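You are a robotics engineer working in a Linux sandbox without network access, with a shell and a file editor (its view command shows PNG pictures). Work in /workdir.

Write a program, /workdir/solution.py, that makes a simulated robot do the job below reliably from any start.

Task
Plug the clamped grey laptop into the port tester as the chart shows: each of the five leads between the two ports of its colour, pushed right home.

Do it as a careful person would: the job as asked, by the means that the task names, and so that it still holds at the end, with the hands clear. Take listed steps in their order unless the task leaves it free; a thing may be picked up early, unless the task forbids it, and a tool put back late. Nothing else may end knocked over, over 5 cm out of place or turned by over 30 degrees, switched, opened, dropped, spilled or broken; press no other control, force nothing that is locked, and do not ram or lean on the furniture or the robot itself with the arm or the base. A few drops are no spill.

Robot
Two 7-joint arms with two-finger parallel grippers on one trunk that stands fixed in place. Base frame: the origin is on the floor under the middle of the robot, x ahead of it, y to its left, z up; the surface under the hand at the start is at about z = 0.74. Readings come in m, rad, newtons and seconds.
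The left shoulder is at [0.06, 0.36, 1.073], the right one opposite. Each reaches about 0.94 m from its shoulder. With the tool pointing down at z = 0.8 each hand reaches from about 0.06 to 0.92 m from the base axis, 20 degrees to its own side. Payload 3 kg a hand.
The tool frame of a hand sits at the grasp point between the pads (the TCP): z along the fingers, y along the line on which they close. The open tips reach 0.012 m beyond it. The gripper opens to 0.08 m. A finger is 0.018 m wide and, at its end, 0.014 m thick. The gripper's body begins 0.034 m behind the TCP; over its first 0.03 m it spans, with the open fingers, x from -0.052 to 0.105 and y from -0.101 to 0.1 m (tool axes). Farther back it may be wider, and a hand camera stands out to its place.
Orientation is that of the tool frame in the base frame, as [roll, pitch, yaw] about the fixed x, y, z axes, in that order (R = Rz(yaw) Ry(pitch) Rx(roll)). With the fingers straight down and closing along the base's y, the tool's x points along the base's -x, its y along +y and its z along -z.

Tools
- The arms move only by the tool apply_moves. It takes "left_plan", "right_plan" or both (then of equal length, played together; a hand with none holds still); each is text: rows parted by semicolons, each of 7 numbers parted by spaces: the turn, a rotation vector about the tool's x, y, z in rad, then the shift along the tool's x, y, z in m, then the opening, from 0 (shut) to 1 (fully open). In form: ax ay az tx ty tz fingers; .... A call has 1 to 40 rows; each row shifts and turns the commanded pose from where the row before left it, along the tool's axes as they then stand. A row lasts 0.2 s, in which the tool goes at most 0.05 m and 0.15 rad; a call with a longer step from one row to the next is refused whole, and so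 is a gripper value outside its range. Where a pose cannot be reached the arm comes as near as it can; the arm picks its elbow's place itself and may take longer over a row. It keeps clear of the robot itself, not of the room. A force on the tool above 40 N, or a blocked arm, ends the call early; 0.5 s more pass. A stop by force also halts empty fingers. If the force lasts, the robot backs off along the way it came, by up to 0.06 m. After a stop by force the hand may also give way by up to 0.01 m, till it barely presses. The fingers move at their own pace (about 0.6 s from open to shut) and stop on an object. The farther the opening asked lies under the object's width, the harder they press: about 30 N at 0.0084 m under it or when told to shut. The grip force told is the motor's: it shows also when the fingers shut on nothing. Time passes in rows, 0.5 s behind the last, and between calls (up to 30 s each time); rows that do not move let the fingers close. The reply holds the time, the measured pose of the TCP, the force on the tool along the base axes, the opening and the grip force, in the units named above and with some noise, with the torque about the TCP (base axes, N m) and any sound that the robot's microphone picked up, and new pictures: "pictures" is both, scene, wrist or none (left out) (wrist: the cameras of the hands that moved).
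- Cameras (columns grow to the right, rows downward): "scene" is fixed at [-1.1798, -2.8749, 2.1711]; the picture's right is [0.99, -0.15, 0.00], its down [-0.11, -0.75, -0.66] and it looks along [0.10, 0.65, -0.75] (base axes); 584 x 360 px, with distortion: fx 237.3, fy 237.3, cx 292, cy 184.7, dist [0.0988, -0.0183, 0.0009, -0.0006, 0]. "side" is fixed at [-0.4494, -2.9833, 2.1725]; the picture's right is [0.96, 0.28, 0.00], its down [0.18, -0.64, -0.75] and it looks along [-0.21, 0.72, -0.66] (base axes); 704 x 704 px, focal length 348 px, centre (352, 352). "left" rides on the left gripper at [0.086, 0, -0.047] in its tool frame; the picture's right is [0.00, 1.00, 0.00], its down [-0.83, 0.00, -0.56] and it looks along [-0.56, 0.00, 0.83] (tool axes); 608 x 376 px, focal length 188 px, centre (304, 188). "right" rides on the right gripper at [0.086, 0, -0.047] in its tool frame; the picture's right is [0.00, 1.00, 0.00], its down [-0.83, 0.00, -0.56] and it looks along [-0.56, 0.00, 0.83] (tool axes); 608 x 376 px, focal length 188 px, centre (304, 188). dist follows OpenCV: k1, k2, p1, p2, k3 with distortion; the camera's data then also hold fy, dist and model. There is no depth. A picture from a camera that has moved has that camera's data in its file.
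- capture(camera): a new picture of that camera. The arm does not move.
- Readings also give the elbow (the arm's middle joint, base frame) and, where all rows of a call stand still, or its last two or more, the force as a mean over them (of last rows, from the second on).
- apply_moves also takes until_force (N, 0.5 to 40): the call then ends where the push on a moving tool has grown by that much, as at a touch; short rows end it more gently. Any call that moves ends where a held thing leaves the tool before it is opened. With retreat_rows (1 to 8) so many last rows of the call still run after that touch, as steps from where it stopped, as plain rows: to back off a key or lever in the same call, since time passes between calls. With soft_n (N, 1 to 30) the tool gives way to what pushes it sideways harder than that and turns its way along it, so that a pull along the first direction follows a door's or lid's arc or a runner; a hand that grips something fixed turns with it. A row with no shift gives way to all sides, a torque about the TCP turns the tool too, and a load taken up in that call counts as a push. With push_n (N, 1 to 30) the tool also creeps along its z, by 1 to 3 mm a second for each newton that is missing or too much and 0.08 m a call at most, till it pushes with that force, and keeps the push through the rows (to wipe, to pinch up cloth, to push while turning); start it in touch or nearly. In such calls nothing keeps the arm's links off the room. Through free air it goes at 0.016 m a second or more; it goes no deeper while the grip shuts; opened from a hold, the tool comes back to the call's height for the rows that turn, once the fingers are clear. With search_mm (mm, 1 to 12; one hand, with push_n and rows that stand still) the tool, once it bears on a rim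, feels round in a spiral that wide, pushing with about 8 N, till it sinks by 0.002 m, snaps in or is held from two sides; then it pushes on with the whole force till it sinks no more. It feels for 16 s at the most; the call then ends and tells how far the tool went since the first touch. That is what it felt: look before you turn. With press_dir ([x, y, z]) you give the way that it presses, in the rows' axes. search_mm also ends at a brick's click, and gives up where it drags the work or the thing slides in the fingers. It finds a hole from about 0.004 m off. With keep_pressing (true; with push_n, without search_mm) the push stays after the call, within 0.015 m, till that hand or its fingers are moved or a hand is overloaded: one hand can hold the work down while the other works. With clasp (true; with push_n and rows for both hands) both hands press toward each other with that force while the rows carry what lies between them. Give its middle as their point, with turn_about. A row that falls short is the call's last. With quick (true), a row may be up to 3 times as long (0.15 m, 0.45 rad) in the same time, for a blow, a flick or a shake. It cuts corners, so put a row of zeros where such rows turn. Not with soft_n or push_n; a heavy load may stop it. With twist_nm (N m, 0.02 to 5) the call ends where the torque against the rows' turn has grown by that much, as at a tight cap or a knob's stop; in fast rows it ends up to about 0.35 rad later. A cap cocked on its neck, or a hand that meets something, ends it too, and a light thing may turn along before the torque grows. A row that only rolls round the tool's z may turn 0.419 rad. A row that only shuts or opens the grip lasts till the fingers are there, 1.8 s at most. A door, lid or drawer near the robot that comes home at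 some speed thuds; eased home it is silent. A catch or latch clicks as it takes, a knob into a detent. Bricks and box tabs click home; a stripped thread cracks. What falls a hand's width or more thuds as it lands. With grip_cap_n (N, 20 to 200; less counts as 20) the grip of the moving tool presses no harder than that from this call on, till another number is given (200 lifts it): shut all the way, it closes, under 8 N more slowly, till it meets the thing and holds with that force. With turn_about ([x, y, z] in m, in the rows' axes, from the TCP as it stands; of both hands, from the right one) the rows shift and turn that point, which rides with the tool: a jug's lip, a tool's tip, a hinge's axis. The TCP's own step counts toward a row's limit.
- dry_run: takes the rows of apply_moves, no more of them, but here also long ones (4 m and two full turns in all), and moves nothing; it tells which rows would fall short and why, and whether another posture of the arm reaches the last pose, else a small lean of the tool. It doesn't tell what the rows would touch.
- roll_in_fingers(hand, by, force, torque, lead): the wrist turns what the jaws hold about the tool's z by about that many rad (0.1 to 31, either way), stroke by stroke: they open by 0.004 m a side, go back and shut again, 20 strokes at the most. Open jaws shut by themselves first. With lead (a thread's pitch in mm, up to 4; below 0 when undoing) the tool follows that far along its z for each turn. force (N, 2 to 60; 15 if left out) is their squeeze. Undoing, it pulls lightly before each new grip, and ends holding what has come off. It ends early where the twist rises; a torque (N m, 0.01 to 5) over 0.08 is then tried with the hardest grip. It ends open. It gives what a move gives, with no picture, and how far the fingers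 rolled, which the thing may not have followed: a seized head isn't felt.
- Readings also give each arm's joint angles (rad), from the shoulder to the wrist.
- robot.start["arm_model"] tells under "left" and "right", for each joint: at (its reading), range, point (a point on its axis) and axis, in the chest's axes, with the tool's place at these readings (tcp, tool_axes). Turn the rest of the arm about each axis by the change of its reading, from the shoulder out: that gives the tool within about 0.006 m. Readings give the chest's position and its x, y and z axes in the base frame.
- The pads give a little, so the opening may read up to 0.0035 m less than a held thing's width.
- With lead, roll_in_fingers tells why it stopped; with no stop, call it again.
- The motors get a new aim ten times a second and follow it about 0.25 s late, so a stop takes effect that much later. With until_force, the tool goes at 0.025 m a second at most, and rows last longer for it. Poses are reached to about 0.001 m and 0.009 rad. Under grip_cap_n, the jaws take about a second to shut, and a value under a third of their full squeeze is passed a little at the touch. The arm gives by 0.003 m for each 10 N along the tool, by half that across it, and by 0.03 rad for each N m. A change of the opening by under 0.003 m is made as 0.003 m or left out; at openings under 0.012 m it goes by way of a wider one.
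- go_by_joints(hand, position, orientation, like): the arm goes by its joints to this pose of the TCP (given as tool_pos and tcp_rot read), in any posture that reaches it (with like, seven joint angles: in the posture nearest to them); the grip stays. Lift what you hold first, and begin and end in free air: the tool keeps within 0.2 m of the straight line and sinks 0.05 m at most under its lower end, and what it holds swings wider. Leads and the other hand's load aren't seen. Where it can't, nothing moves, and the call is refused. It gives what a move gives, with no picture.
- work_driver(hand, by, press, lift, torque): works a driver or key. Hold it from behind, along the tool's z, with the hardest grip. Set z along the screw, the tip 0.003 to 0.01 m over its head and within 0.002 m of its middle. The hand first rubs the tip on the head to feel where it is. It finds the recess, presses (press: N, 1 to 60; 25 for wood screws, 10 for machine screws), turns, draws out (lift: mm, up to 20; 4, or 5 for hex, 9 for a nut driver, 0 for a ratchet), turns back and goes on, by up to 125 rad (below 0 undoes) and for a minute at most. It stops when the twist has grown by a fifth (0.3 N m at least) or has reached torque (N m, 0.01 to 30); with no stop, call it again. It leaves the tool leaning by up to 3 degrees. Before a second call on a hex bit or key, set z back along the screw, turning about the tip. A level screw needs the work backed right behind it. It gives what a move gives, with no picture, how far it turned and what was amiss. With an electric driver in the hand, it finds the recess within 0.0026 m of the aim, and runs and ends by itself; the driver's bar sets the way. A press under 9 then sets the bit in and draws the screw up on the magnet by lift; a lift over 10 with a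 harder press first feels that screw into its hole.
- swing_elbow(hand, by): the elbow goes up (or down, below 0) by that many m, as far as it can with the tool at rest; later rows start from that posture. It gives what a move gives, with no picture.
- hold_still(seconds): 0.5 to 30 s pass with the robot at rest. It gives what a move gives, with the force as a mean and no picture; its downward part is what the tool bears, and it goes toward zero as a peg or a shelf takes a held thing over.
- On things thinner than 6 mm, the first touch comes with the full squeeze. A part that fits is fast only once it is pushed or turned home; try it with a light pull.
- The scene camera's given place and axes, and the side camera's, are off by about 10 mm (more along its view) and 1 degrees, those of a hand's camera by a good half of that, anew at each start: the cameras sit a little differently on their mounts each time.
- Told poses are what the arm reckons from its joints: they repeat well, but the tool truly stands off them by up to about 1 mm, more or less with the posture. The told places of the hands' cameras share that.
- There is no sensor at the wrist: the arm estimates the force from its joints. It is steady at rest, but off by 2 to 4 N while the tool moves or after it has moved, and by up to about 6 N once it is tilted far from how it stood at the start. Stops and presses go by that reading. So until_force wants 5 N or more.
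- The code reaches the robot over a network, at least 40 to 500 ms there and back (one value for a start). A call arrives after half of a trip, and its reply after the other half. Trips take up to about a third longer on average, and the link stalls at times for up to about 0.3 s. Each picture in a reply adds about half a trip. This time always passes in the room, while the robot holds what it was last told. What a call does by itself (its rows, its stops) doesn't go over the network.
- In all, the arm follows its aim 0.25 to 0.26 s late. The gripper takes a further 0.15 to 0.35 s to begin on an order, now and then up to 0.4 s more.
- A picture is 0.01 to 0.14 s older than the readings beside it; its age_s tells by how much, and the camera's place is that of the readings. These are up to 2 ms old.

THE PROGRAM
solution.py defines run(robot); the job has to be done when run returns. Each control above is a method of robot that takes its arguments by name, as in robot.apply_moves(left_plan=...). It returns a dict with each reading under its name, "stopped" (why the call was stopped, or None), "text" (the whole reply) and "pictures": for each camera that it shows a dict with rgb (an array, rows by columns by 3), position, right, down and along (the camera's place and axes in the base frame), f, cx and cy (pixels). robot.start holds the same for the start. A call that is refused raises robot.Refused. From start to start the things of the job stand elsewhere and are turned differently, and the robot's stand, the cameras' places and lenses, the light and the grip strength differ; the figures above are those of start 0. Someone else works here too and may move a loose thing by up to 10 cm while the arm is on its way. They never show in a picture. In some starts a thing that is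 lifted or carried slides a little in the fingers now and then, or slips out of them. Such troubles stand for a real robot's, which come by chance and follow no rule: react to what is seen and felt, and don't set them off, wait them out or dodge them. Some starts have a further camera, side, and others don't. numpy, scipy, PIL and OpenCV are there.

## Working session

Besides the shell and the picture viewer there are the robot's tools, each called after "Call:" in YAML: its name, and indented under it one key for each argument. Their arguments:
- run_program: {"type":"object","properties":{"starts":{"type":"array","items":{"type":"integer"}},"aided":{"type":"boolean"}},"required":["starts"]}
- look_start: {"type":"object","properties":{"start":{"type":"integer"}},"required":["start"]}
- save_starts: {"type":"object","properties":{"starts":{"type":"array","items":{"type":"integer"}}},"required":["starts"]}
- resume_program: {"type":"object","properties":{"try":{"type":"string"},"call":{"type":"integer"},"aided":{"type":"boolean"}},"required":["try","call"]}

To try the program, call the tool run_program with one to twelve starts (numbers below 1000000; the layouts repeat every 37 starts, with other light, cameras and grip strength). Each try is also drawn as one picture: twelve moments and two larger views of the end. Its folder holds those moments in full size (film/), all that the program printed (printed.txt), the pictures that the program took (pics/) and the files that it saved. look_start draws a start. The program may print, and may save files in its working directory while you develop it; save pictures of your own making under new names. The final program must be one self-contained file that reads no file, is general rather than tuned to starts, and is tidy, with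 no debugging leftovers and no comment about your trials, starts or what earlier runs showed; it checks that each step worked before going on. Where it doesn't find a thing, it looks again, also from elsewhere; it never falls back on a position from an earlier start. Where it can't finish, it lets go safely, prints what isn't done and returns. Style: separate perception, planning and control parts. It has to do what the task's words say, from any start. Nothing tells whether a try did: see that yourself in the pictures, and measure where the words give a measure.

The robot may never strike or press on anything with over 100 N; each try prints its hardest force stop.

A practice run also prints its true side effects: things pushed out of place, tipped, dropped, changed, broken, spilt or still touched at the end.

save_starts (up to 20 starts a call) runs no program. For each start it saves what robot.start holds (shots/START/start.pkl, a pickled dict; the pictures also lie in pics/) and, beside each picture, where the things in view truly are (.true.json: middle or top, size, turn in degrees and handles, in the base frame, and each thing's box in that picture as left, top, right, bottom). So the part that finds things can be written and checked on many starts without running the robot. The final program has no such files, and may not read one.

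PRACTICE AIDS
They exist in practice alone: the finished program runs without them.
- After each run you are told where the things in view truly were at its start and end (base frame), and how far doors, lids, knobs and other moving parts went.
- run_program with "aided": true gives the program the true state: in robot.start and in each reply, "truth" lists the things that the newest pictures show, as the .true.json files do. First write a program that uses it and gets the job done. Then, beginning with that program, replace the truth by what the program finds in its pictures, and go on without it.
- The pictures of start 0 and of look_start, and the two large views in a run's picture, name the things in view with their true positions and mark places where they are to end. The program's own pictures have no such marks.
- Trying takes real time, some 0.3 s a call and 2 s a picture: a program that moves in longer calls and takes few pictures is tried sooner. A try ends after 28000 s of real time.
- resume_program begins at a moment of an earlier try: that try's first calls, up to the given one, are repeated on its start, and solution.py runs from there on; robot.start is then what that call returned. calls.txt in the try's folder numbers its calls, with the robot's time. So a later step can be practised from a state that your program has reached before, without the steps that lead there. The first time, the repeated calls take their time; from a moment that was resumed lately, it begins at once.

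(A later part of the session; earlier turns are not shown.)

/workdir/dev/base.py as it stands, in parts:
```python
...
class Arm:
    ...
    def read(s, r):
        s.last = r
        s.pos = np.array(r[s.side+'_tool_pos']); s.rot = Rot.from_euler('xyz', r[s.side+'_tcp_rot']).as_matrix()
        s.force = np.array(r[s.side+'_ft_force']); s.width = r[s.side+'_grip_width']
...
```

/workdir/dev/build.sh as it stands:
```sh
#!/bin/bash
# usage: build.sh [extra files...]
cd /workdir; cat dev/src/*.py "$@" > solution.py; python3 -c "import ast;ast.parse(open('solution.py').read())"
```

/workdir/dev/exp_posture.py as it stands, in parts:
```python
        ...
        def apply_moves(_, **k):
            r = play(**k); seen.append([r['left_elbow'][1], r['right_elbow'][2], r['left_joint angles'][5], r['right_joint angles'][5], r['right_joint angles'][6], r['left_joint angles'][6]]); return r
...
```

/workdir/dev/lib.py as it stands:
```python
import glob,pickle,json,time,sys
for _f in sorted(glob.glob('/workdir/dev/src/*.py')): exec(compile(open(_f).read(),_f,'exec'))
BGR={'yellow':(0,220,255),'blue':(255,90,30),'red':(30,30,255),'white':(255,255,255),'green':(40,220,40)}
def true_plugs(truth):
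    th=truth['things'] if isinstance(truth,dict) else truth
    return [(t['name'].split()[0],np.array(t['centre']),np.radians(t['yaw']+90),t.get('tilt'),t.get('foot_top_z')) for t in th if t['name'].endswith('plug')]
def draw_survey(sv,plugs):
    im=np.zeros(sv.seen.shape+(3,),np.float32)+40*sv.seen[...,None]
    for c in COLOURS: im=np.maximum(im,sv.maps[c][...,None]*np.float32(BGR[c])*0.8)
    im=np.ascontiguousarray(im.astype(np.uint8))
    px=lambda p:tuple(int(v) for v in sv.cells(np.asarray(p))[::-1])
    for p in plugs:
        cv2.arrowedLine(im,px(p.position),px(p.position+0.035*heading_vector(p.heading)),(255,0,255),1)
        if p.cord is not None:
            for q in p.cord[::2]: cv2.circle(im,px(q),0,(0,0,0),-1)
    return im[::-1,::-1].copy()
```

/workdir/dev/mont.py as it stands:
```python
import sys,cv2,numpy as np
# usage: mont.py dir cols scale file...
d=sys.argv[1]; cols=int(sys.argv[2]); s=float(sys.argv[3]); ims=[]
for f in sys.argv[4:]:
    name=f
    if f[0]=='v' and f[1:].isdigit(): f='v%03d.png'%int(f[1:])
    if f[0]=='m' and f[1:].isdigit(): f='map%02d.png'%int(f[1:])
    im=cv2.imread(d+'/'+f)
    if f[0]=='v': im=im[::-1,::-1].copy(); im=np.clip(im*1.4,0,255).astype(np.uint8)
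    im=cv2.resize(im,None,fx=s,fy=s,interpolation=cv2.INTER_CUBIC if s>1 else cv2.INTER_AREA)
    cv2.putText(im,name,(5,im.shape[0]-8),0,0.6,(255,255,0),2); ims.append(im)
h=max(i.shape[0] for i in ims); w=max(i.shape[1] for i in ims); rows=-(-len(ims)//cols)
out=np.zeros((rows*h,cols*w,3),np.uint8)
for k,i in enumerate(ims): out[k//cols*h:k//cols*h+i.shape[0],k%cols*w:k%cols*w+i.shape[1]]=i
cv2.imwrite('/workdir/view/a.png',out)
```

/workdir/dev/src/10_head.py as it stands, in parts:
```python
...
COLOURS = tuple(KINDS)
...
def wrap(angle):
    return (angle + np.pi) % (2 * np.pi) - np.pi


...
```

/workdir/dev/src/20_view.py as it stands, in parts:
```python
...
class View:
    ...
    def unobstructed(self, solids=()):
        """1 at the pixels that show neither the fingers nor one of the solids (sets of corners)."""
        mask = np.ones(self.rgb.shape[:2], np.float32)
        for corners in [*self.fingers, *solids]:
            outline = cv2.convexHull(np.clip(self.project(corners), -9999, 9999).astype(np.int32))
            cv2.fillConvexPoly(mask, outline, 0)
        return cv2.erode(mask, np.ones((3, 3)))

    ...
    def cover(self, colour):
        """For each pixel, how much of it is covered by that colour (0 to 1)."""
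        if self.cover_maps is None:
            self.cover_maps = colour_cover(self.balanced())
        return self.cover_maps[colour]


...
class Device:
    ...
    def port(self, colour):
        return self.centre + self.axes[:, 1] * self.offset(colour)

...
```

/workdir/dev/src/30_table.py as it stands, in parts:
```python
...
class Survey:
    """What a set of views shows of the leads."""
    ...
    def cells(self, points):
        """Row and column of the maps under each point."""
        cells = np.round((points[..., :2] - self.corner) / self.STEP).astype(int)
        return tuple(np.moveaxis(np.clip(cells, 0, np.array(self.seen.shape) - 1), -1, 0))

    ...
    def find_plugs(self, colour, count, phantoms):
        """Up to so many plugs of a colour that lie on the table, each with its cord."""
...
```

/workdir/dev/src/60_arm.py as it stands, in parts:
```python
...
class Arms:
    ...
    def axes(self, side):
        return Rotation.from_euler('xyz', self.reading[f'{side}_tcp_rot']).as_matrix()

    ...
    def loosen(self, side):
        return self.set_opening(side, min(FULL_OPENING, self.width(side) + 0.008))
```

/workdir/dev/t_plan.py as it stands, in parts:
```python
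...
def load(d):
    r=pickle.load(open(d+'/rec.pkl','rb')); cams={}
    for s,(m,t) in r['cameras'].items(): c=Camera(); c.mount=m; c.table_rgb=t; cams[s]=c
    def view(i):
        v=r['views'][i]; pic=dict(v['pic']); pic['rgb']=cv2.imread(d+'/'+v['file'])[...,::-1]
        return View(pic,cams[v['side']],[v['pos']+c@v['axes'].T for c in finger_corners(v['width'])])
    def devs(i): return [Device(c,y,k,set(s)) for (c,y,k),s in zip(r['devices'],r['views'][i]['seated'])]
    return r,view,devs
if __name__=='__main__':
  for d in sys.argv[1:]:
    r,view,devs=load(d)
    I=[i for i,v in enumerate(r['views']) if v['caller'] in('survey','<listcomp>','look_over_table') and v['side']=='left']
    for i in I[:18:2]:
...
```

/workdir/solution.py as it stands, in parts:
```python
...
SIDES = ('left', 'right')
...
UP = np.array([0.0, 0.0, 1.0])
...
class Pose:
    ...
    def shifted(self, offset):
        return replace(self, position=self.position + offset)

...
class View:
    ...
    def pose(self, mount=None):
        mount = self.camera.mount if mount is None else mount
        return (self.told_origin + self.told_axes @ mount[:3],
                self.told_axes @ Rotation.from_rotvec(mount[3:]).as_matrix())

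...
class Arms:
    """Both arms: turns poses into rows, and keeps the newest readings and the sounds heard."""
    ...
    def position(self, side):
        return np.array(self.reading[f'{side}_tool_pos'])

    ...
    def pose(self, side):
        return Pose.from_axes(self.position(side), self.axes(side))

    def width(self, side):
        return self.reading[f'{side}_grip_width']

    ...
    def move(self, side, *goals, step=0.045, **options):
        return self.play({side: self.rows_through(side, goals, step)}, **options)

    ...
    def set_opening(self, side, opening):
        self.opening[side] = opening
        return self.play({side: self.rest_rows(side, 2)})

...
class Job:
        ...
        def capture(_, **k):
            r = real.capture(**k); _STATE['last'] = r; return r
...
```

```bash
cd /workdir; cat > dev/t_span.py <<'E'
exec(open('/workdir/dev/t_plan.py').read().split("if __name__")[0])
def span(c,D):
    l,r=(d.port(c)-d.axes[:,0]*0.037 for d in D); s=np.linspace(0,1,21)[:,None]
    depth=np.sqrt(max(0,0.45**2-np.sum((l-r)**2))*3/16)
    return l+s*(r-l)-4*depth*s*(1-s)*np.array([1,0,0])
ims=[]
for d in ['019_start1','019_start2','019_start27','019_start35','019_start24','019_start32']:
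    r,view,devs=load('/workdir/runs/'+d)
    I=[i for i,v in enumerate(r['views']) if v['caller'] in('<listcomp>','look_over_table') and v['side']=='left']
    i=I[-1]; D=devs(i); sv=Survey([view(i),view(i+1)],D); im=draw_survey(sv,[])[::-1,::-1].copy()
    for c in COLOURS:
        if all(c in x.seated for x in D):
            for q in span(c,D): cv2.circle(im,tuple(int(v) for v in sv.cells(q)[::-1]),3,BGR[c],1)
    ims.append(im[::-1,::-1][:,130:-130])
h=min(i.shape[0] for i in ims); w=min(i.shape[1] for i in ims); ims=[i[:h,:w] for i in ims]
cv2.imwrite('/workdir/view/a.png',np.vstack([np.hstack(ims[k:k+2]) for k in (0,2,4)]))
E
python3 dev/t_span.py
```

```text
(no output)
```

View /workdir/view/a.png

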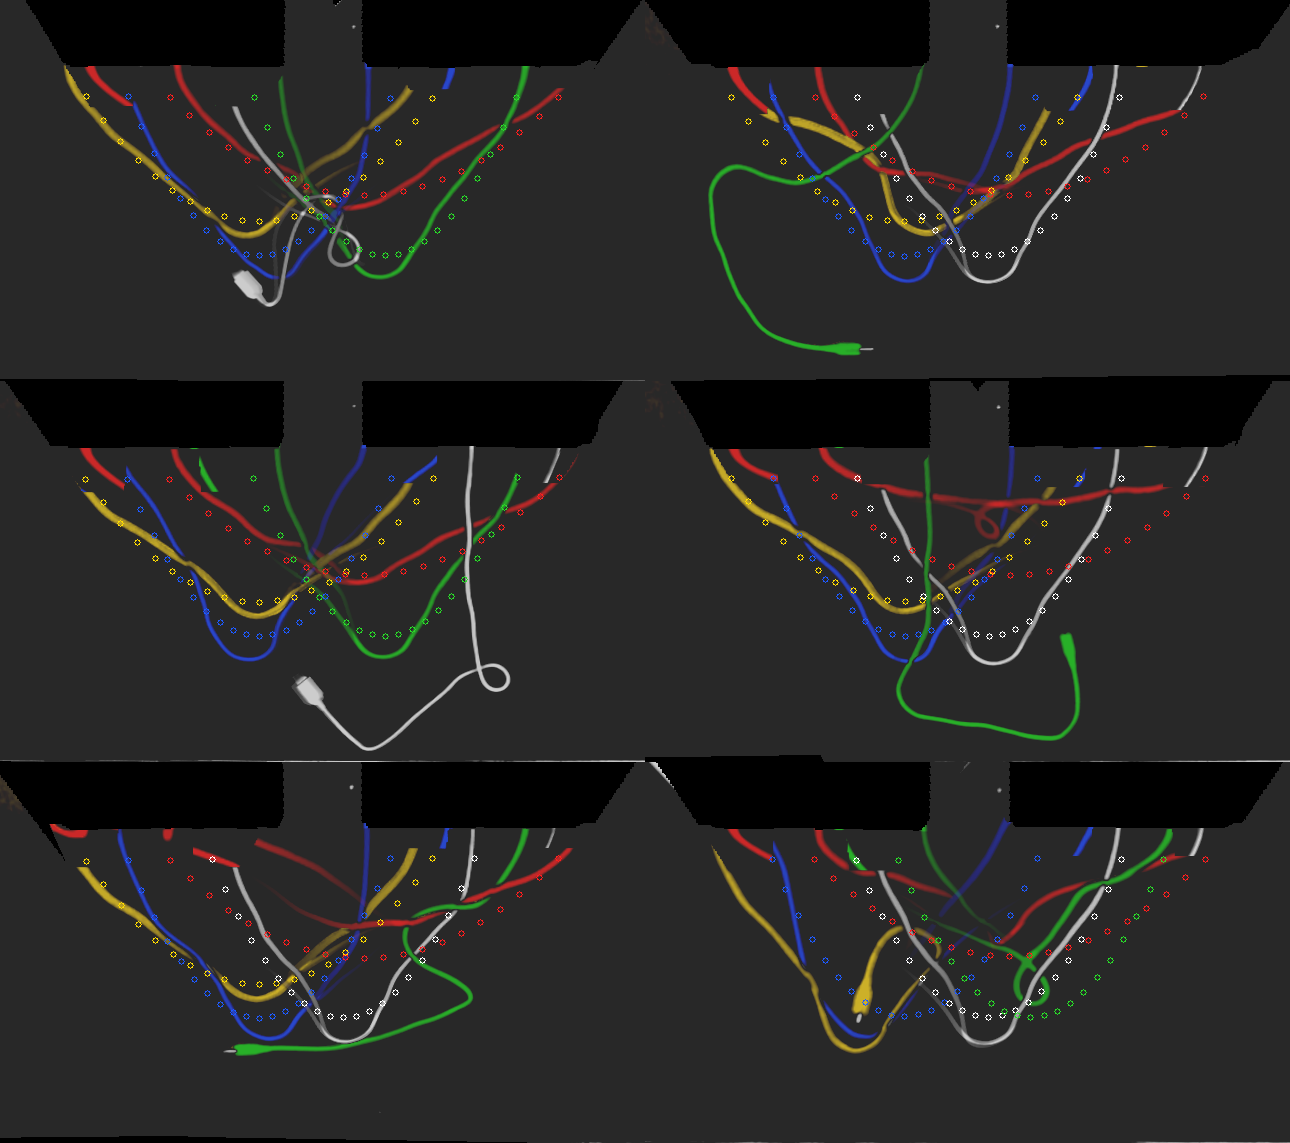

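```bash
cd /workdir; cat > dev/t_find.py <<'E'
# detection rate of loose plugs in the first survey pair of each step, against the truth
exec(open('/workdir/dev/t_plan.py').read().split("if __name__")[0])
from multiprocessing import Pool
def one(d):
    r,view,devs=load(d); out=[]; V=r['views']; last=None
    for i,v in enumerate(V[:-1]):
        if v['caller'] not in('<listcomp>','look_over_table') or v['side']!='left' or i<12 or not v['truth']: continue
        if V[i-1]['caller']==v['caller'] and V[i-1]['t']>v['t']-14 and i>13 and abs(v['pos'][2]-V[12]['pos'][2])+np.linalg.norm(v['pos']-V[12]['pos'])>.01: continue
        D=devs(i); sv=Survey([view(i),view(i+1)],D)
        T={(c,tuple(p)):(c,p,h,t,z) for w in (V[i],V[i+1]) for c,p,h,t,z in true_plugs(w['truth'])}
        T=[t for t in T.values() if min(np.linalg.norm(t[1]-x.port(t[0])) for x in D)>0.022]
        for c in COLOURS:
            n=sum(c not in x.seated for x in D); tc=[t for t in T if t[0]==c]
            key=tuple(sorted(tuple((t[1]/.004).round()) for t in tc))
            if not n or (c,key) in seen.setdefault(d,set()): continue
            seen[d].add((c,key)); t0=time.time(); F=sv.find_plugs(c,n,[]); dt=time.time()-t0; used=set()
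            for t in tc:
                k=min(range(len(F)),key=lambda k:np.linalg.norm(F[k].position-t[1]),default=None)
                ok=k is not None and np.linalg.norm(F[k].position-t[1])<.018 and abs(wrap(F[k].heading-t[2]))<.5
                if ok: used.add(k)
                out.append(('hit' if ok else 'miss',d[-12:],i,c,(t[1]-[sv.face,np.mean([x.centre[1] for x in D]),.74]).round(3),t[3]-90,F[k].quality if ok else 0,(F[k].position-t[1]) if ok else None,dt))
            out+=[('false',d[-12:],i,c,(F[k].position-[sv.face,np.mean([x.centre[1] for x in D]),.74]).round(3),0,F[k].quality,None,dt) for k in range(len(F)) if k not in used]
    return out
seen={}
if __name__=='__main__':
    cv2.setNumThreads(1)
    R=sum(Pool(2).map(one,[a for a in sys.argv[1:] if a[0]!='-'],1),[]); pickle.dump(R,open('/tmp/find.pkl','wb'))
    print(Counter(x[0] for x in R),'time %.2f'%np.mean([x[8] for x in R]))
    E=np.array([x[7] for x in R if x[0]=='hit'])*1000; print('xy err pct',np.percentile(np.hypot(E[:,0],E[:,1]),[50,90,97]).round(1),'z',np.percentile(abs(E[:,2]),[50,90,97]).round(1))
    if '-v' in sys.argv:
        for x in R:
            if x[0]!='hit': print(*x[:6],'%.2f'%x[6])
E
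time python3 dev/t_find.py -v runs/019_start{1,18,2,24,26,27,32,35} runs/017_start{0,6,13} | cut -c1-100 | head -110
```

```text
Counter({'hit': 339, 'miss': 98, 'false': 50}) time 0.16
xy err pct [1.2 2.6 4.4] z [0.6 1.3 3.5]
miss /019_start18 122 red [-0.159 -0.086  0.01 ] 0 0.00
false /019_start18 122 red [-0.161 -0.087  0.005] 0 0.70
miss /019_start18 125 red [-0.161 -0.08   0.005] 0 0.00
false /019_start18 125 red [-0.163 -0.08   0.005] 0 0.72
miss /019_start18 128 red [-0.161 -0.081  0.005] 0 0.00
miss /019_start18 148 red [-0.177 -0.086  0.012] 14 0.00
miss /019_start18 157 red [-0.215 -0.04   0.012] 1 0.00
false /019_start18 157 red [-0.217 -0.04   0.01 ] 0 0.77
miss /019_start18 169 red [-0.22  -0.037  0.011] 5 0.00
false /019_start18 169 red [-0.222 -0.034  0.005] 0 0.70
miss /019_start24 12 green [-0.285  0.113  0.005] 0 0.00
false /019_start24 12 green [-0.283  0.113  0.006] 0 0.96
miss /019_start24 66 green [-0.222  0.069  0.006] 3 0.00
false /019_start24 66 green [-0.222  0.068  0.006] 0 0.92
miss /019_start24 69 green [-0.221  0.068  0.006] 0 0.00
false /019_start24 69 green [-0.22   0.067  0.006] 0 0.92
miss /019_start24 78 green [-0.219  0.071  0.005] 0 0.00
false /019_start24 78 green [-0.218  0.071  0.006] 0 0.92
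miss /019_start24 90 green [-0.228  0.078  0.005] 0 0.00
false /019_start24 90 green [-0.227  0.077  0.006] 0 0.95
miss /019_start26 12 blue [-0.017  0.035  0.007] 0 0.00
miss /019_start26 15 blue [-0.019  0.035  0.008] 0 0.00
miss /019_start26 22 blue [-0.018  0.035  0.008] 0 0.00
miss /019_start26 28 blue [-0.019  0.035  0.008] 0 0.00
miss /019_start26 28 red [-0.05  -0.214  0.012] -8 0.00
miss /019_start26 37 blue [-0.012  0.037  0.008] 8 0.00
miss /019_start26 43 blue [-0.013  0.038  0.007] 0 0.00
miss /019_start26 46 blue [-0.014  0.037  0.008] 0 0.00
miss /019_start26 46 green [-0.118  0.139  0.136] -50 0.00
miss /019_start26 46 green [-0.119  0.139  0.136] -50 0.00
miss /019_start26 49 blue [-0.014  0.037  0.008] 0 0.00
miss /019_start26 49 red [-0.042 -0.208  0.011] -26 0.00
false /019_start26 49 red [-0.043 -0.213  0.011] 0 0.81
miss /019_start26 49 green [-0.252 -0.091  0.006] 0 0.00
miss /019_start26 64 blue [-0.017  0.036  0.009] 0 0.00
miss /019_start26 64 red [-0.058 -0.204  0.011] 3 0.00
false /019_start26 64 red [-0.064 -0.198  0.011] 0 0.74
miss /019_start26 70 blue [-0.017  0.036  0.009] 0 0.00
miss /019_start26 70 red [-0.117 -0.151  0.011] 0 0.00
false /019_start26 70 red [-0.115 -0.151  0.011] 0 0.99
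miss /019_start26 80 blue [-0.017  0.036  0.009] 0 0.00
miss /019_start26 80 blue [-0.093  0.009  0.011] -13 0.00
false /019_start26 80 blue [-0.091  0.005  0.008] 0 0.67
miss /019_start26 86 blue [-0.005  0.136  0.076] 21 0.00
miss /019_start26 86 blue [-0.122  0.17   0.007] 0 0.00
false /019_start26 86 blue [-0.12   0.169  0.008] 0 0.74
miss /019_start26 86 red [-0.105  0.151  0.01 ] -7 0.00
false /019_start26 86 red [-0.101  0.151  0.006] 0 0.79
miss /019_start26 89 red [-0.104  0.152  0.009] -8 0.00
false /019_start26 89 red [-0.102  0.15   0.006] 0 0.80
miss /019_start26 111 blue [-0.117  0.121  0.013] -20 0.00
false /019_start26 111 blue [-0.114  0.12   0.008] 0 0.71
miss /019_start26 111 red [-0.141 -0.207  0.112] -76 0.00
miss /019_start26 115 blue [-0.119  0.121  0.014] -22 0.00
false /019_start26 115 blue [-0.117  0.123  0.008] 0 0.81
miss /019_start26 115 red [-0.179 -0.134  0.007] 8 0.00
false /019_start26 115 red [-0.178 -0.134  0.006] 0 0.96
miss /019_start26 119 blue [-0.119  0.12   0.014] -21 0.00
false /019_start26 119 blue [-0.117  0.123  0.008] 0 0.81
miss /019_start26 119 red [-0.141 -0.144  0.007] 9 0.00
false /019_start26 119 red [-0.139 -0.143  0.006] 0 0.97
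miss /019_start26 125 blue [-0.116  0.118  0.01 ] -10 0.00
false /019_start26 125 blue [-0.115  0.117  0.008] 0 0.83
miss /019_start26 125 white [-0.142 -0.1    0.014] -23 0.00
false /019_start26 125 white [-0.14  -0.099  0.009] 0 0.76
miss /019_start26 132 blue [-0.013  0.036  0.009] 0 0.00
miss /019_start26 132 blue [-0.096  0.141  0.027] -40 0.00
miss /019_start26 132 blue [-0.097  0.14   0.027] -40 0.00
miss /019_start26 132 white [-0.032 -0.116  0.014] -32 0.00
miss /019_start26 142 blue [-0.152  0.36   0.009] -9 0.00
false /019_start26 142 blue [-0.149  0.358  0.008] 0 0.95
miss /019_start26 142 white [-0.024 -0.111  0.011] -25 0.00
miss /019_start26 142 green [-0.253 -0.091  0.006] 0 0.00
miss /019_start26 146 blue [-0.154  0.363  0.009] -9 0.00
false /019_start26 146 blue [-0.15   0.361  0.008] 0 0.95
miss /019_start26 150 blue [-0.027  0.359  0.009] -2 0.00
false /019_start26 150 blue [-0.024  0.357  0.008] 0 0.93
miss /019_start26 158 blue [-0.067  0.216  0.011] -12 0.00
false /019_start26 158 blue [-0.064  0.214  0.008] 0 0.92
miss /019_start26 162 blue [-0.07   0.211  0.01 ] -7 0.00
false /019_start26 162 blue [-0.067  0.21   0.008] 0 0.90
miss /019_start26 166 blue [-0.071  0.203  0.01 ] -5 0.00
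false /019_start26 166 blue [-0.068  0.201  0.008] 0 0.91
miss /019_start26 172 blue [-0.027  0.185  0.024] -73 0.00
miss /019_start26 176 green [-0.254 -0.088  0.006] 0 0.00
miss /019_start26 220 red [0.01  0.134 0.007] -6 0.00
miss /019_start26 239 red [-0.018  0.035  0.007] -7 0.00
miss /019_start26 242 red [-0.035  0.016  0.01 ] -21 0.00
false /019_start26 242 red [-0.031  0.015  0.006] 0 0.76
miss /019_start26 245 red [-0.039  0.014  0.01 ] -6 0.00
false /019_start26 245 red [-0.039  0.013  0.011] 0 0.81
miss /019_start26 255 red [-0.04   0.014  0.008] 13 0.00
false /019_start26 255 red [-0.041  0.013  0.011] 0 0.74
miss /019_start26 284 red [-0.192 -0.075  0.005] 0 0.00
false /019_start26 284 red [-0.19  -0.075  0.006] 0 0.94
miss /019_start26 293 red [-0.189 -0.073  0.007] -8 0.00
false /019_start26 293 red [-0.186 -0.072  0.006] 0 0.90
miss /019_start26 298 red [-0.117  0.088  0.007] 8 0.00
false /019_start26 298 red [-0.116  0.087  0.006] 0 0.95
miss /019_start26 320 white [-0.021  0.124  0.015] -23 0.00
miss /019_start26 329 white [-0.036  0.113  0.022] -14 0.00
miss /019_start26 338 white [-0.061  0.103  0.058] -40 0.00
miss /019_start26 365 red [-0.076 -0.084  0.005] 0 0.00
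false /019_start26 365 red [-0.075 -0.085  0.006] 0 0.77
miss /019_start26 365 white [0.022 0.178 0.079] -6 0.00
miss /019_start26 377 red [-0.143 -0.132  0.006] 7 0.00
false /019_start26 377 red [-0.141 -0.131  0.006] 0 0.97
miss /019_start26 377 white [0.03  0.136 0.079] -18 0.00
real	0m56.102s
user	1m34.224s
sys	0m5.587s
```

```bash
cd /workdir; python3 - <<'E'
import re,glob,pickle
out=[]
for d in sorted(glob.glob('runs/019*')):
    L=open(d+'/log.txt').read().split('\n'); wall=None; step=None
    for l in L:
        m=re.search(r'calibrated left \d+ \[([\d.]+) ([-\d.]+)',l)
        if m: wall=float(m[2])+.405; face=float(m[1])
        if re.match(r'\s+(insert|park|drag)',l): step=l.strip()
        m=re.search(r'elbow ([\d.]+)',l)
        if m and float(m[1])>.385: out.append((float(m[1]),round(wall,3),face,d[-7:],step[:80]))
for o in sorted(out)[::-1][:32]: print(*o)
E
python3 - <<'E'
import pickle
st=pickle.load(open('/workdir/shots/0/start.pkl','rb'))
for j in st['arm_model']['left']['joints'] if 'joints' in st['arm_model']['left'] else st['arm_model']['left'].items(): print(j)
E
```

```text
0.447 0.531 0.7271 start26 park yellow L left at [-0.062 0.094] head -99 yaw 36 tilt 0.3 open 0.046 cost 1.
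0.4451 0.681 0.7273 _start2 insert yellow T left at [-0.076 -0.025] head -114 yaw -78 tilt 0 open 0.039 cost
0.439 0.681 0.7764 start18 insert yellow T left at [-0.097 -0.037] head -126 yaw -117 tilt 0.3 open 0.074 c
0.4369 0.631 0.6767 start24 insert yellow T left at [-0.071 0.046] head -78 yaw -33 tilt 0.3 open 0.058 cost
0.408 0.581 0.7267 start27 park blue L right at [-0.035 -0.01] head 120 yaw 93 tilt 0 open 0.049 cost 2.09 
0.4049 0.531 0.7271 start26 drag blue L left at [-0.046 0.06] head -67 yaw 18 tilt 0.3 open 0.046 cost 18.8 
0.4039 0.531 0.7271 start26 insert red T right at [-0.075 -0.085] head -54 yaw -32 tilt 0.3 open 0.041 cost 
0.3951 0.53 0.6259 start32 insert blue L right at [-0.01 -0.004] head 126 yaw 90 tilt 0 open 0.074 cost 4.1
0.3931 0.681 0.7764 start18 drag red T left at [-0.169 -0.026] head -31 yaw -152 tilt 0 open 0.01 cost 1.25 
0.393 0.681 0.7764 start18 drag red T left at [-0.262 -0.102] head -119 yaw -127 tilt 0 open 0.015 cost 0.3
0.393 0.681 0.7764 start18 drag red T left at [-0.122 -0.076] head -53 yaw -43 tilt 0 open 0.01 cost 6.06 1
0.389 0.681 0.7764 start18 drag red T left at [-0.274 -0.079] head 177 yaw -165 tilt 0 open 0.015 cost 0.19
('at', [0.15115, 0.08762, 0.09879, 2.1005, -0.011, 0.95243, 0.25569])
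('range', [[-2.86234, 2.86234], [-1.72788, 1.72788], [-2.86234, 2.86234], [0.10472, 3.03687], [-2.86234, 2.86234], [-0.57596, 3.12414], [-3.64774, 2.07694]])
('point', [[0.06, 0.36, 0.0], [0.06, 0.36, 0.0], [0.0873, 0.3558, 0.3148], [0.1669, 0.3355, 0.3076], [0.5164, 0.245, 0.1528], [0.5164, 0.245, 0.1528], [0.6017, 0.2227, 0.0459]])
('axis', [[0.0, 0.0, -1.0], [0.1506, 0.9886, 0.0], [-0.0865, 0.0132, -0.9962], [0.247, 0.969, -0.0086], [-0.7892, 0.2064, 0.5784], [0.2532, 0.9674, 0.0004], [-0.0017, 0.0001, 1.0]])
('slides', [False, False, False, False, False, False, False])
('tcp', [0.6019, 0.2227, -0.0541])
('tool_axes', [[-1.0, 0.0003, -0.0017], [0.0003, 1.0, -0.0001], [0.0017, -0.0001, -1.0]])
```

```bash
cd /workdir; python3 dev/mont.py runs/019_start26 2 1.1 v46 v47 v111 v112
```

```text
(no output)
```

View /workdir/view/a.png

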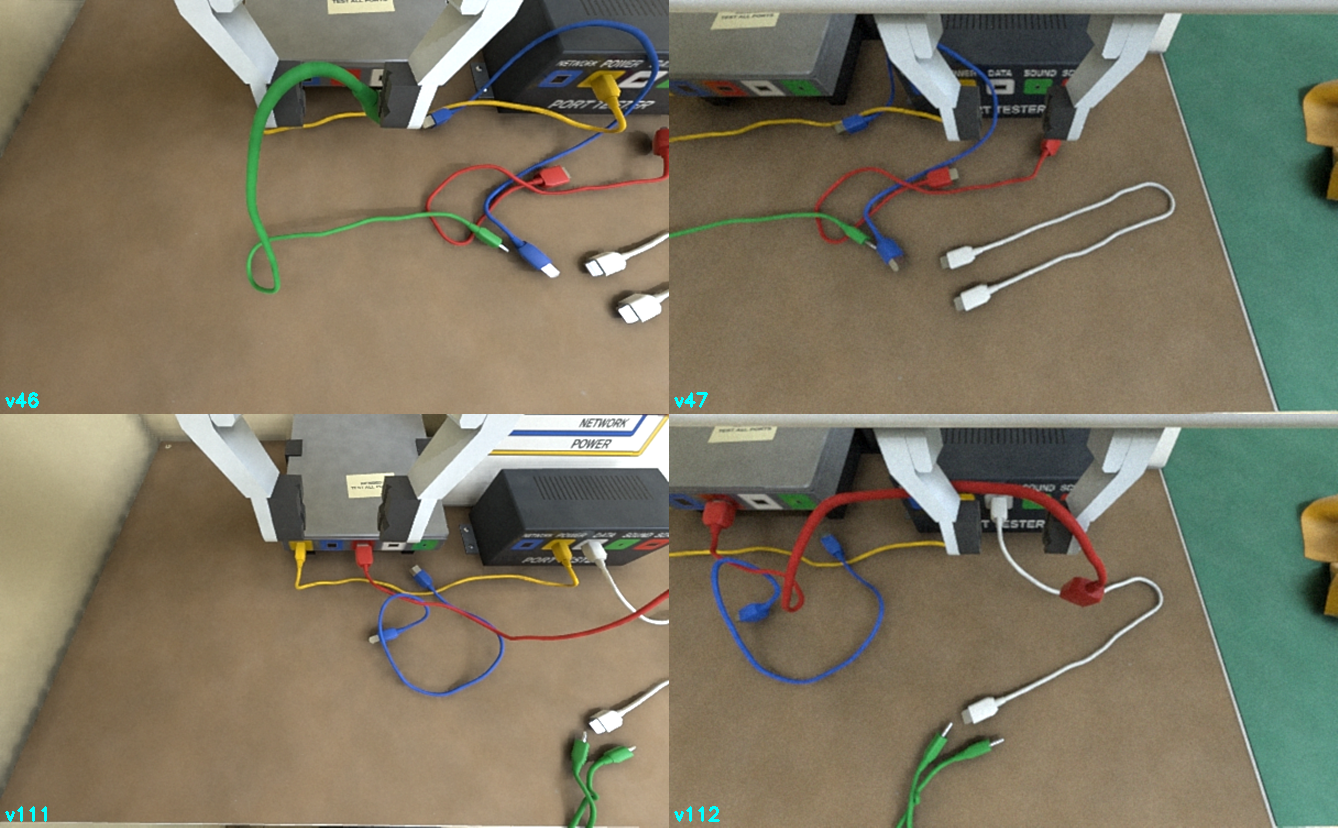

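```bash
cd /workdir; cat > dev/t_hang.py <<'E'
exec(open('/workdir/dev/t_plan.py').read().split("if __name__")[0])
for d in sys.argv[1:]:
    r,view,devs=load(d); V=r['views']; out=[]; mx=0
    for i,v in enumerate(V):
        if v['caller'] not in('<listcomp>','look_over_table') or i<12: continue
        w=view(i); m=cv2.erode(1-w.unobstructed(),np.ones((9,9)))
        n={c:int((w.cover(c)*m>.6).sum()) for c in COLOURS if c!='white'}
        k=max(n,key=n.get)
        if n[k]>150: out.append((i,k,n[k]))
        else: mx=max(mx,n[k])
    print(d[-12:],out[:14],mx)
E
python3 dev/t_hang.py runs/019_* runs/017_*; awk '$0 ~ /./' runs/019_start26/calls.txt | grep -n "26[0-9]\.\|27[01]\." | cut -c1-150 | head -20;  awk '/STEP 20 /,/STEP 21 /' runs/019_start26/log.txt | cut -c1-150
```

```text
s/019_start1 [(77, 'blue', 228), (79, 'yellow', 268), (80, 'blue', 170), (81, 'red', 173)] 132
/019_start18 [(82, 'yellow', 207), (84, 'red', 188), (90, 'yellow', 205), (92, 'red', 180), (99, 'yellow', 200), (107, 'yellow', 215), (109, 'red', 187), (112, 'yellow', 155), (116, 'yellow', 203), (118, 'red', 162), (125, 'blue', 210), (132, 'yellow', 154), (153, 'yellow', 196), (155, 'red', 156)] 149
s/019_start2 [(13, 'yellow', 165), (19, 'yellow', 163), (25, 'yellow', 181), (31, 'yellow', 153), (37, 'yellow', 172), (40, 'yellow', 178), (46, 'yellow', 173), (58, 'yellow', 161), (64, 'yellow', 198), (70, 'yellow', 176)] 147
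/019_start24 [] 90
/019_start26 [(29, 'blue', 267), (38, 'blue', 263), (44, 'blue', 294), (46, 'green', 813), (47, 'blue', 294), (50, 'blue', 305), (112, 'red', 777), (132, 'blue', 1035), (194, 'blue', 152), (196, 'yellow', 196), (197, 'blue', 152), (198, 'red', 324), (205, 'yellow', 191), (206, 'blue', 151)] 140
/019_start27 [] 106
/019_start32 [(20, 'blue', 334), (47, 'blue', 212), (53, 'blue', 167), (60, 'blue', 155), (66, 'blue', 205), (72, 'blue', 151), (75, 'blue', 165), (81, 'blue', 188), (87, 'blue', 190), (90, 'blue', 179), (94, 'blue', 192), (98, 'blue', 197), (104, 'blue', 153), (106, 'blue', 200)] 141
/019_start35 [(78, 'red', 187)] 129
s/017_start0 [(25, 'green', 160)] 150
s/017_start1 [(117, 'blue', 231), (119, 'yellow', 218), (120, 'blue', 174), (126, 'blue', 211), (128, 'yellow', 258), (129, 'blue', 195), (164, 'yellow', 151), (166, 'yellow', 159), (168, 'yellow', 161), (244, 'blue', 155), (260, 'blue', 181), (262, 'blue', 196), (264, 'blue', 227), (266, 'blue', 229)] 149
/017_start13 [(20, 'blue', 254)] 150
s/017_start6 [(29, 'blue', 188), (35, 'blue', 181), (38, 'blue', 210), (49, 'blue', 200), (52, 'blue', 179), (58, 'blue', 198), (64, 'blue', 195), (70, 'blue', 162), (76, 'blue', 209), (82, 'blue', 182)] 106
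140:140 262.4 s apply_moves
141:141 264.3 s apply_moves
142:142 265.9 s apply_moves
143:143 267.8 s apply_moves
144:144 270.5 s apply_moves
145:145 271.8 s go_by_joints
708:708 1260.0 s capture
709:709 1260.4 s capture
710:710 1263.0 s apply_moves
711:711 1263.2 s capture
712:712 1263.5 s capture
713:713 1266.4 s apply_moves
714:714 1266.6 s capture
715:715 1266.9 s capture
716:716 1270.2 s apply_moves
717:717 1270.4 s capture
718:718 1270.7 s capture
1247:1247 2262.2 s apply_moves
1248:1248 2262.5 s capture
1249:1249 2262.8 s capture
 697.8 STEP 20 pic 110 b0.74 r0.81 w0.97 g0.96 
     drag red T right at [-0.101 0.151] head 27 yaw 168 tilt 0.3 open 0.06 cost 1.08 5.41
 710.0 down [0.3 0.3 1.4] None -0.3
 711.9 grip 0 [0.4 -0.3 1] {v110 hand -55 -7 p-6 ext10}
 715.5 done False {} elbow 0.3479
 718.0 STOP travel stopped in row 9 (right hand): the force on the tool passed its limit at 40 N (the readings are from after the stop) (hand on the o
 721.3 restored right [0.3 0.4 0 1.9 0.1 1.1 0.2] True None
 721.3 STEP 21 pic 113 b0.88 b0.71 w0.97 g0.96 
```

```bash
cd /workdir; cp solution.py dev/solution_019.py; grep -n " 71[0-8]\.[0-9] s" runs/019_start26/calls.txt | tr '\n' ';'; awk '/STEP 25 /,/STEP 26 /' runs/019_start26/log.txt | cut -c1-150; grep " 83[0-9]\.[0-9] s\| 84[0-5]\.[0-9] s" runs/019_start26/calls.txt | tr '\n' ';'; cat > dev/exp_shed.py <<'E'
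def note(*a): pass
def run(robot):
    arms = Arms(robot)
    side = min(SIDES, key=lambda s: arms.position(s)[2])
    def rep(tag):
        r = robot.capture(camera=side); th = r['truth']; th = th['things'] if isinstance(th, dict) else th
        print(tag, [(t['name'].split()[0], t['top_z']) for t in th if t['name'].endswith('lead') and t['top_z'] > 0.83], arms.reading['stopped'])
    rep('start'); print(side, arms.position(side), arms.width(side), np.degrees(arms.pose(side).angles))
    arms.set_opening(side, 0.08); rep('open')
    p = arms.pose(side)
    arms.move(side, replace(p, roll=0.6)); rep('roll+')
    arms.move(side, replace(p, roll=-0.6)); rep('roll-')
    arms.move(side, p); rep('back')
    arms.move(side, p.shifted(UP * 0.1)); rep('up')
    import os
    r = robot.apply_moves(**{side + '_plan': '0 0 0 0 0 0 1'}, grip_cap_n=100)
    r = robot.apply_moves(**{side + '_plan': '0 0 0 0 0 0 0;0 0 0 0 0 0 0;0 0 0 0 0 0 0'}); print('cap100', r[side + '_grip_force'])
    r = robot.apply_moves(**{side + '_plan': '0 0 0 0 0 0 1'}, grip_cap_n=200)
    r = robot.apply_moves(**{side + '_plan': '0 0 0 0 0 0 0;0 0 0 0 0 0 0;0 0 0 0 0 0 0'}); print('nocap', r[side + '_grip_force'])
E
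dev/build.sh dev/exp_shed.py
```

```text
390:390 710.0 s apply_moves;391:391 711.9 s apply_moves;392:392 712.1 s capture;393:393 713.7 s apply_moves;394:394 715.5 s apply_moves;395:395 718.0 s apply_moves; 816.5 STEP 25 pic 130 b0.89 b0.82 W0.66 g0.95 
     park blue L left at [-0.115 0.117] head 114 yaw -21 tilt 0 open 0.05 cost 1.68 3.28
 821.8 close up 0.8234 [-0.6 1.8 3.4] 1.234 0
 825.5 down [0.3 0.2 1.6] None -1.9
 827.3 grip 0.0133 [0.4 -0.2 0.7] {v131 hand -1 -7 p-6 ext6}
 836.3 laid 0.0133 stop 6 (left changed by as much
 840.2 done True {} elbow 0.3729
 845.7 STEP 26 pic 134 g0.96 
460 834.3 s apply_moves;461 836.3 s apply_moves;462 838.4 s apply_moves;463 840.2 s apply_moves;464 845.7 s apply_moves;465 845.9 s capture;
```

Call:
resume_program:
  try: "019_start26"
  call: 143
  aided: true

```text
start 26: the program ran to its end; ended at 286 s after 15 calls; force stops 0; side effects: none; picture: runs/020_start26/film.png
truly, at the start (base frame, m): yellow power lead middle [0.668, 0.208, 0.743]; yellow power plug middle [0.666, 0.067, 0.745], turned 171.0 degrees; yellow power plug middle [0.628, 0.073, 0.745], turned 171.0 degrees; blue network lead middle [0.741, -0.107, 0.794]; blue network plug middle [0.711, 0.008, 0.747], turned 32.0 degrees; blue network plug middle [0.679, -0.012, 0.748], turned 32.0 degrees; red screen lead middle [0.617, 0.052, 0.743]; red screen plug middle [0.66, -0.082, 0.745], turned 161.0 degrees; red screen plug middle [0.624, -0.069, 0.745], turned 161.0 degrees; white data lead middle [0.575, -0.276, 0.743]; white data plug middle [0.541, -0.14, 0.745], turned 22.0 degrees; white data plug middle [0.506, -0.154, 0.745], turned 22.0 degrees; green sound lead middle [0.566, 0.142, 0.744]; green sound plug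 middle [0.583, 0.001, 0.745], turned 145.0 degrees; green sound plug middle [0.552, 0.022, 0.745], turned 145.0 degrees
truly, at the end (base frame, m): yellow power lead middle [0.705, 0.036, 0.761]; yellow power plug middle [0.713, -0.137, 0.793], turned -91.0 degrees; yellow power plug middle [0.714, 0.21, 0.792], turned -90.0 degrees; blue network lead middle [0.69, -0.091, 0.776]; blue network plug middle [0.714, 0.01, 0.748], turned 27.0 degrees; blue network plug middle [0.551, -0.06, 0.749], turned 132.0 degrees; red screen lead middle [0.618, -0.07, 0.747]; red screen plug middle [0.678, -0.241, 0.752], turned -129.0 degrees; red screen plug middle [0.637, -0.105, 0.745], turned -164.0 degrees; white data lead middle [0.576, -0.275, 0.743]; white data plug middle [0.545, -0.137, 0.745], turned 19.0 degrees; white data plug middle [0.506, -0.154, 0.745], turned 22.0 degrees; green sound lead middle [0.482, 0.104, 0.743]; green sound plug middle [0.568, -0.024, 0.746], turned 177.0 degrees; green sound plug middle [0.44, -0.02, 0.746], turned 136.0 degrees
start [('blue', 0.834), ('green', 0.862)] None
left [0.4772 0.0034 0.854 ] 0.0105 [ 0.03377404  0.1145917  -0.09125215]
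open [('blue', 0.834), ('green', 0.862)] None
roll+ [('blue', 0.834), ('green', 0.883)] None
roll- [('blue', 0.834), ('green', 0.839)] None
back [('blue', 0.834), ('green', 0.861)] None
up [('blue', 0.834)] None
cap100 26.1
nocap 25.7
```

```bash
cd /workdir; ls runs/020_start26/pics | grep png | tr '\n' ' '; python3 - <<'E'
import cv2,glob,numpy as np
F=sorted(glob.glob('/workdir/runs/020_start26/pics/*left.png'))[-6:]
I=[np.clip(cv2.imread(f)[::-1,::-1]*1.3,0,255).astype(np.uint8)[:300,60:-60] for f in F]
cv2.imwrite('/workdir/view/a.png',np.vstack([np.hstack(I[:3]),np.hstack(I[3:6])]))
E
```

```text
175_left.png 177_left.png 179_left.png 181_left.png 183_left.png 185_left.png 
```

View /workdir/view/a.png

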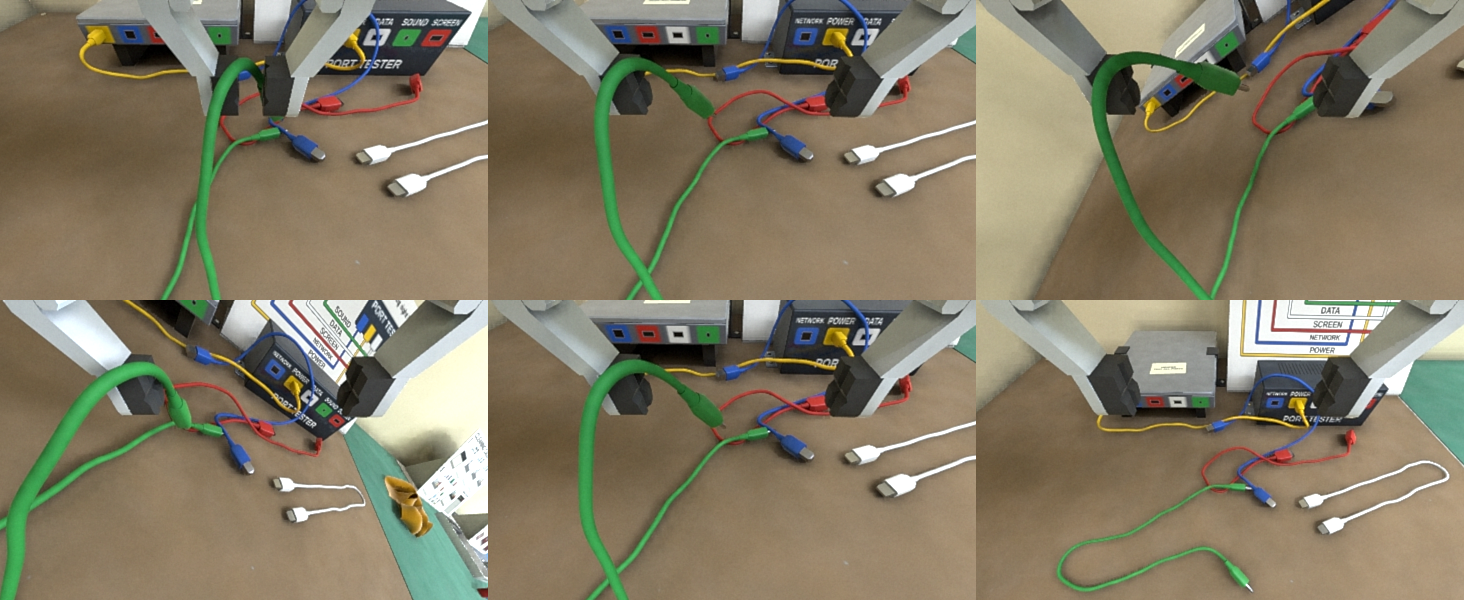

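```bash
cd /workdir; cat > dev/exp_shed.py <<'E'
def note(*a): pass
def run(robot):
    arms = Arms(robot)
    side = min(SIDES, key=lambda s: arms.position(s)[2]); arms.opening[side] = 0.0
    def rep(tag):
        r = robot.capture(camera=side); th = r['truth']; th = th['things'] if isinstance(th, dict) else th
        print(tag, [(t['name'].split()[0], t['top_z']) for t in th if t['name'].endswith('lead') and t['name'][0] == 'g'], arms.reading['stopped'])
    rep('start'); print(arms.position(side))
    arms.loosen(side); rep('loose')
    arms.set_opening(side, 0.04); rep('open')
    p = arms.pose(side)
    arms.move(side, p.shifted(UP * 0.03), step=0.02); rep('up3')
    arms.move(side, p.shifted(UP * 0.06), step=0.02); rep('up6')
    arms.move(side, p.shifted(UP * 0.1), step=0.02); rep('up10')
E
dev/build.sh dev/exp_shed.py
```

```text
(no output)
```

Call:
resume_program:
  try: "019_start26"
  call: 141
  aided: true

```text
start 26: the program ran to its end; ended at 274 s after 11 calls; force stops 0; side effects: none; picture: runs/021_start26/film.png
truly, at the start (base frame, m): yellow power lead middle [0.668, 0.208, 0.743]; yellow power plug middle [0.666, 0.067, 0.745], turned 171.0 degrees; yellow power plug middle [0.628, 0.073, 0.745], turned 171.0 degrees; blue network lead middle [0.741, -0.107, 0.794]; blue network plug middle [0.711, 0.008, 0.747], turned 32.0 degrees; blue network plug middle [0.679, -0.012, 0.748], turned 32.0 degrees; red screen lead middle [0.617, 0.052, 0.743]; red screen plug middle [0.66, -0.082, 0.745], turned 161.0 degrees; red screen plug middle [0.624, -0.069, 0.745], turned 161.0 degrees; white data lead middle [0.575, -0.276, 0.743]; white data plug middle [0.541, -0.14, 0.745], turned 22.0 degrees; white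 data plug middle [0.506, -0.154, 0.745], turned 22.0 degrees; green sound lead middle [0.566, 0.142, 0.744]; green sound plug middle [0.583, 0.001, 0.745], turned 145.0 degrees; green sound plug middle [0.552, 0.022, 0.745], turned 145.0 degrees
truly, at the end (base frame, m): yellow power lead middle [0.705, 0.036, 0.761]; yellow power plug middle [0.713, -0.137, 0.793], turned -91.0 degrees; yellow power plug middle [0.714, 0.21, 0.792], turned -90.0 degrees; blue network lead middle [0.69, -0.091, 0.776]; blue network plug middle [0.714, 0.01, 0.748], turned 27.0 degrees; blue network plug middle [0.551, -0.06, 0.749], turned 131.0 degrees; red screen lead middle [0.618, -0.07, 0.747]; red screen plug middle [0.678, -0.241, 0.752], turned -129.0 degrees; red screen plug middle [0.637, -0.105, 0.745], turned -164.0 degrees; white data lead middle [0.576, -0.275, 0.743]; white data plug middle [0.545, -0.137, 0.745], turned 19.0 degrees; white data plug middle [0.506, -0.154, 0.745], turned 22.0 degrees; green sound lead middle [0.486, 0.096, 0.759]; green sound plug middle [0.575, -0.022, 0.747], turned 168.0 degrees; green sound plug middle [0.519, 0.004, 0.749], turned 121.0 degrees
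start [('green', 0.769)] None
[0.4777 0.0037 0.7524]
loose [('green', 0.779)] None
open [('green', 0.779)] None
up3 [('green', 0.779)] None
up6 [('green', 0.779)] None
up10 [('green', 0.779)] None
```

```bash
cd /workdir; python3 - <<'E'
import cv2,glob,numpy as np
F=sorted(glob.glob('/workdir/runs/021_start26/pics/*left.png'))[-6:]
I=[np.clip(cv2.imread(f)[::-1,::-1]*1.3,0,255).astype(np.uint8)[:300,100:-100] for f in F]
cv2.imwrite('/workdir/view/a.png',np.vstack([np.hstack(I[:3]),np.hstack(I[3:6])]))
E
```

```text
(no output)
```

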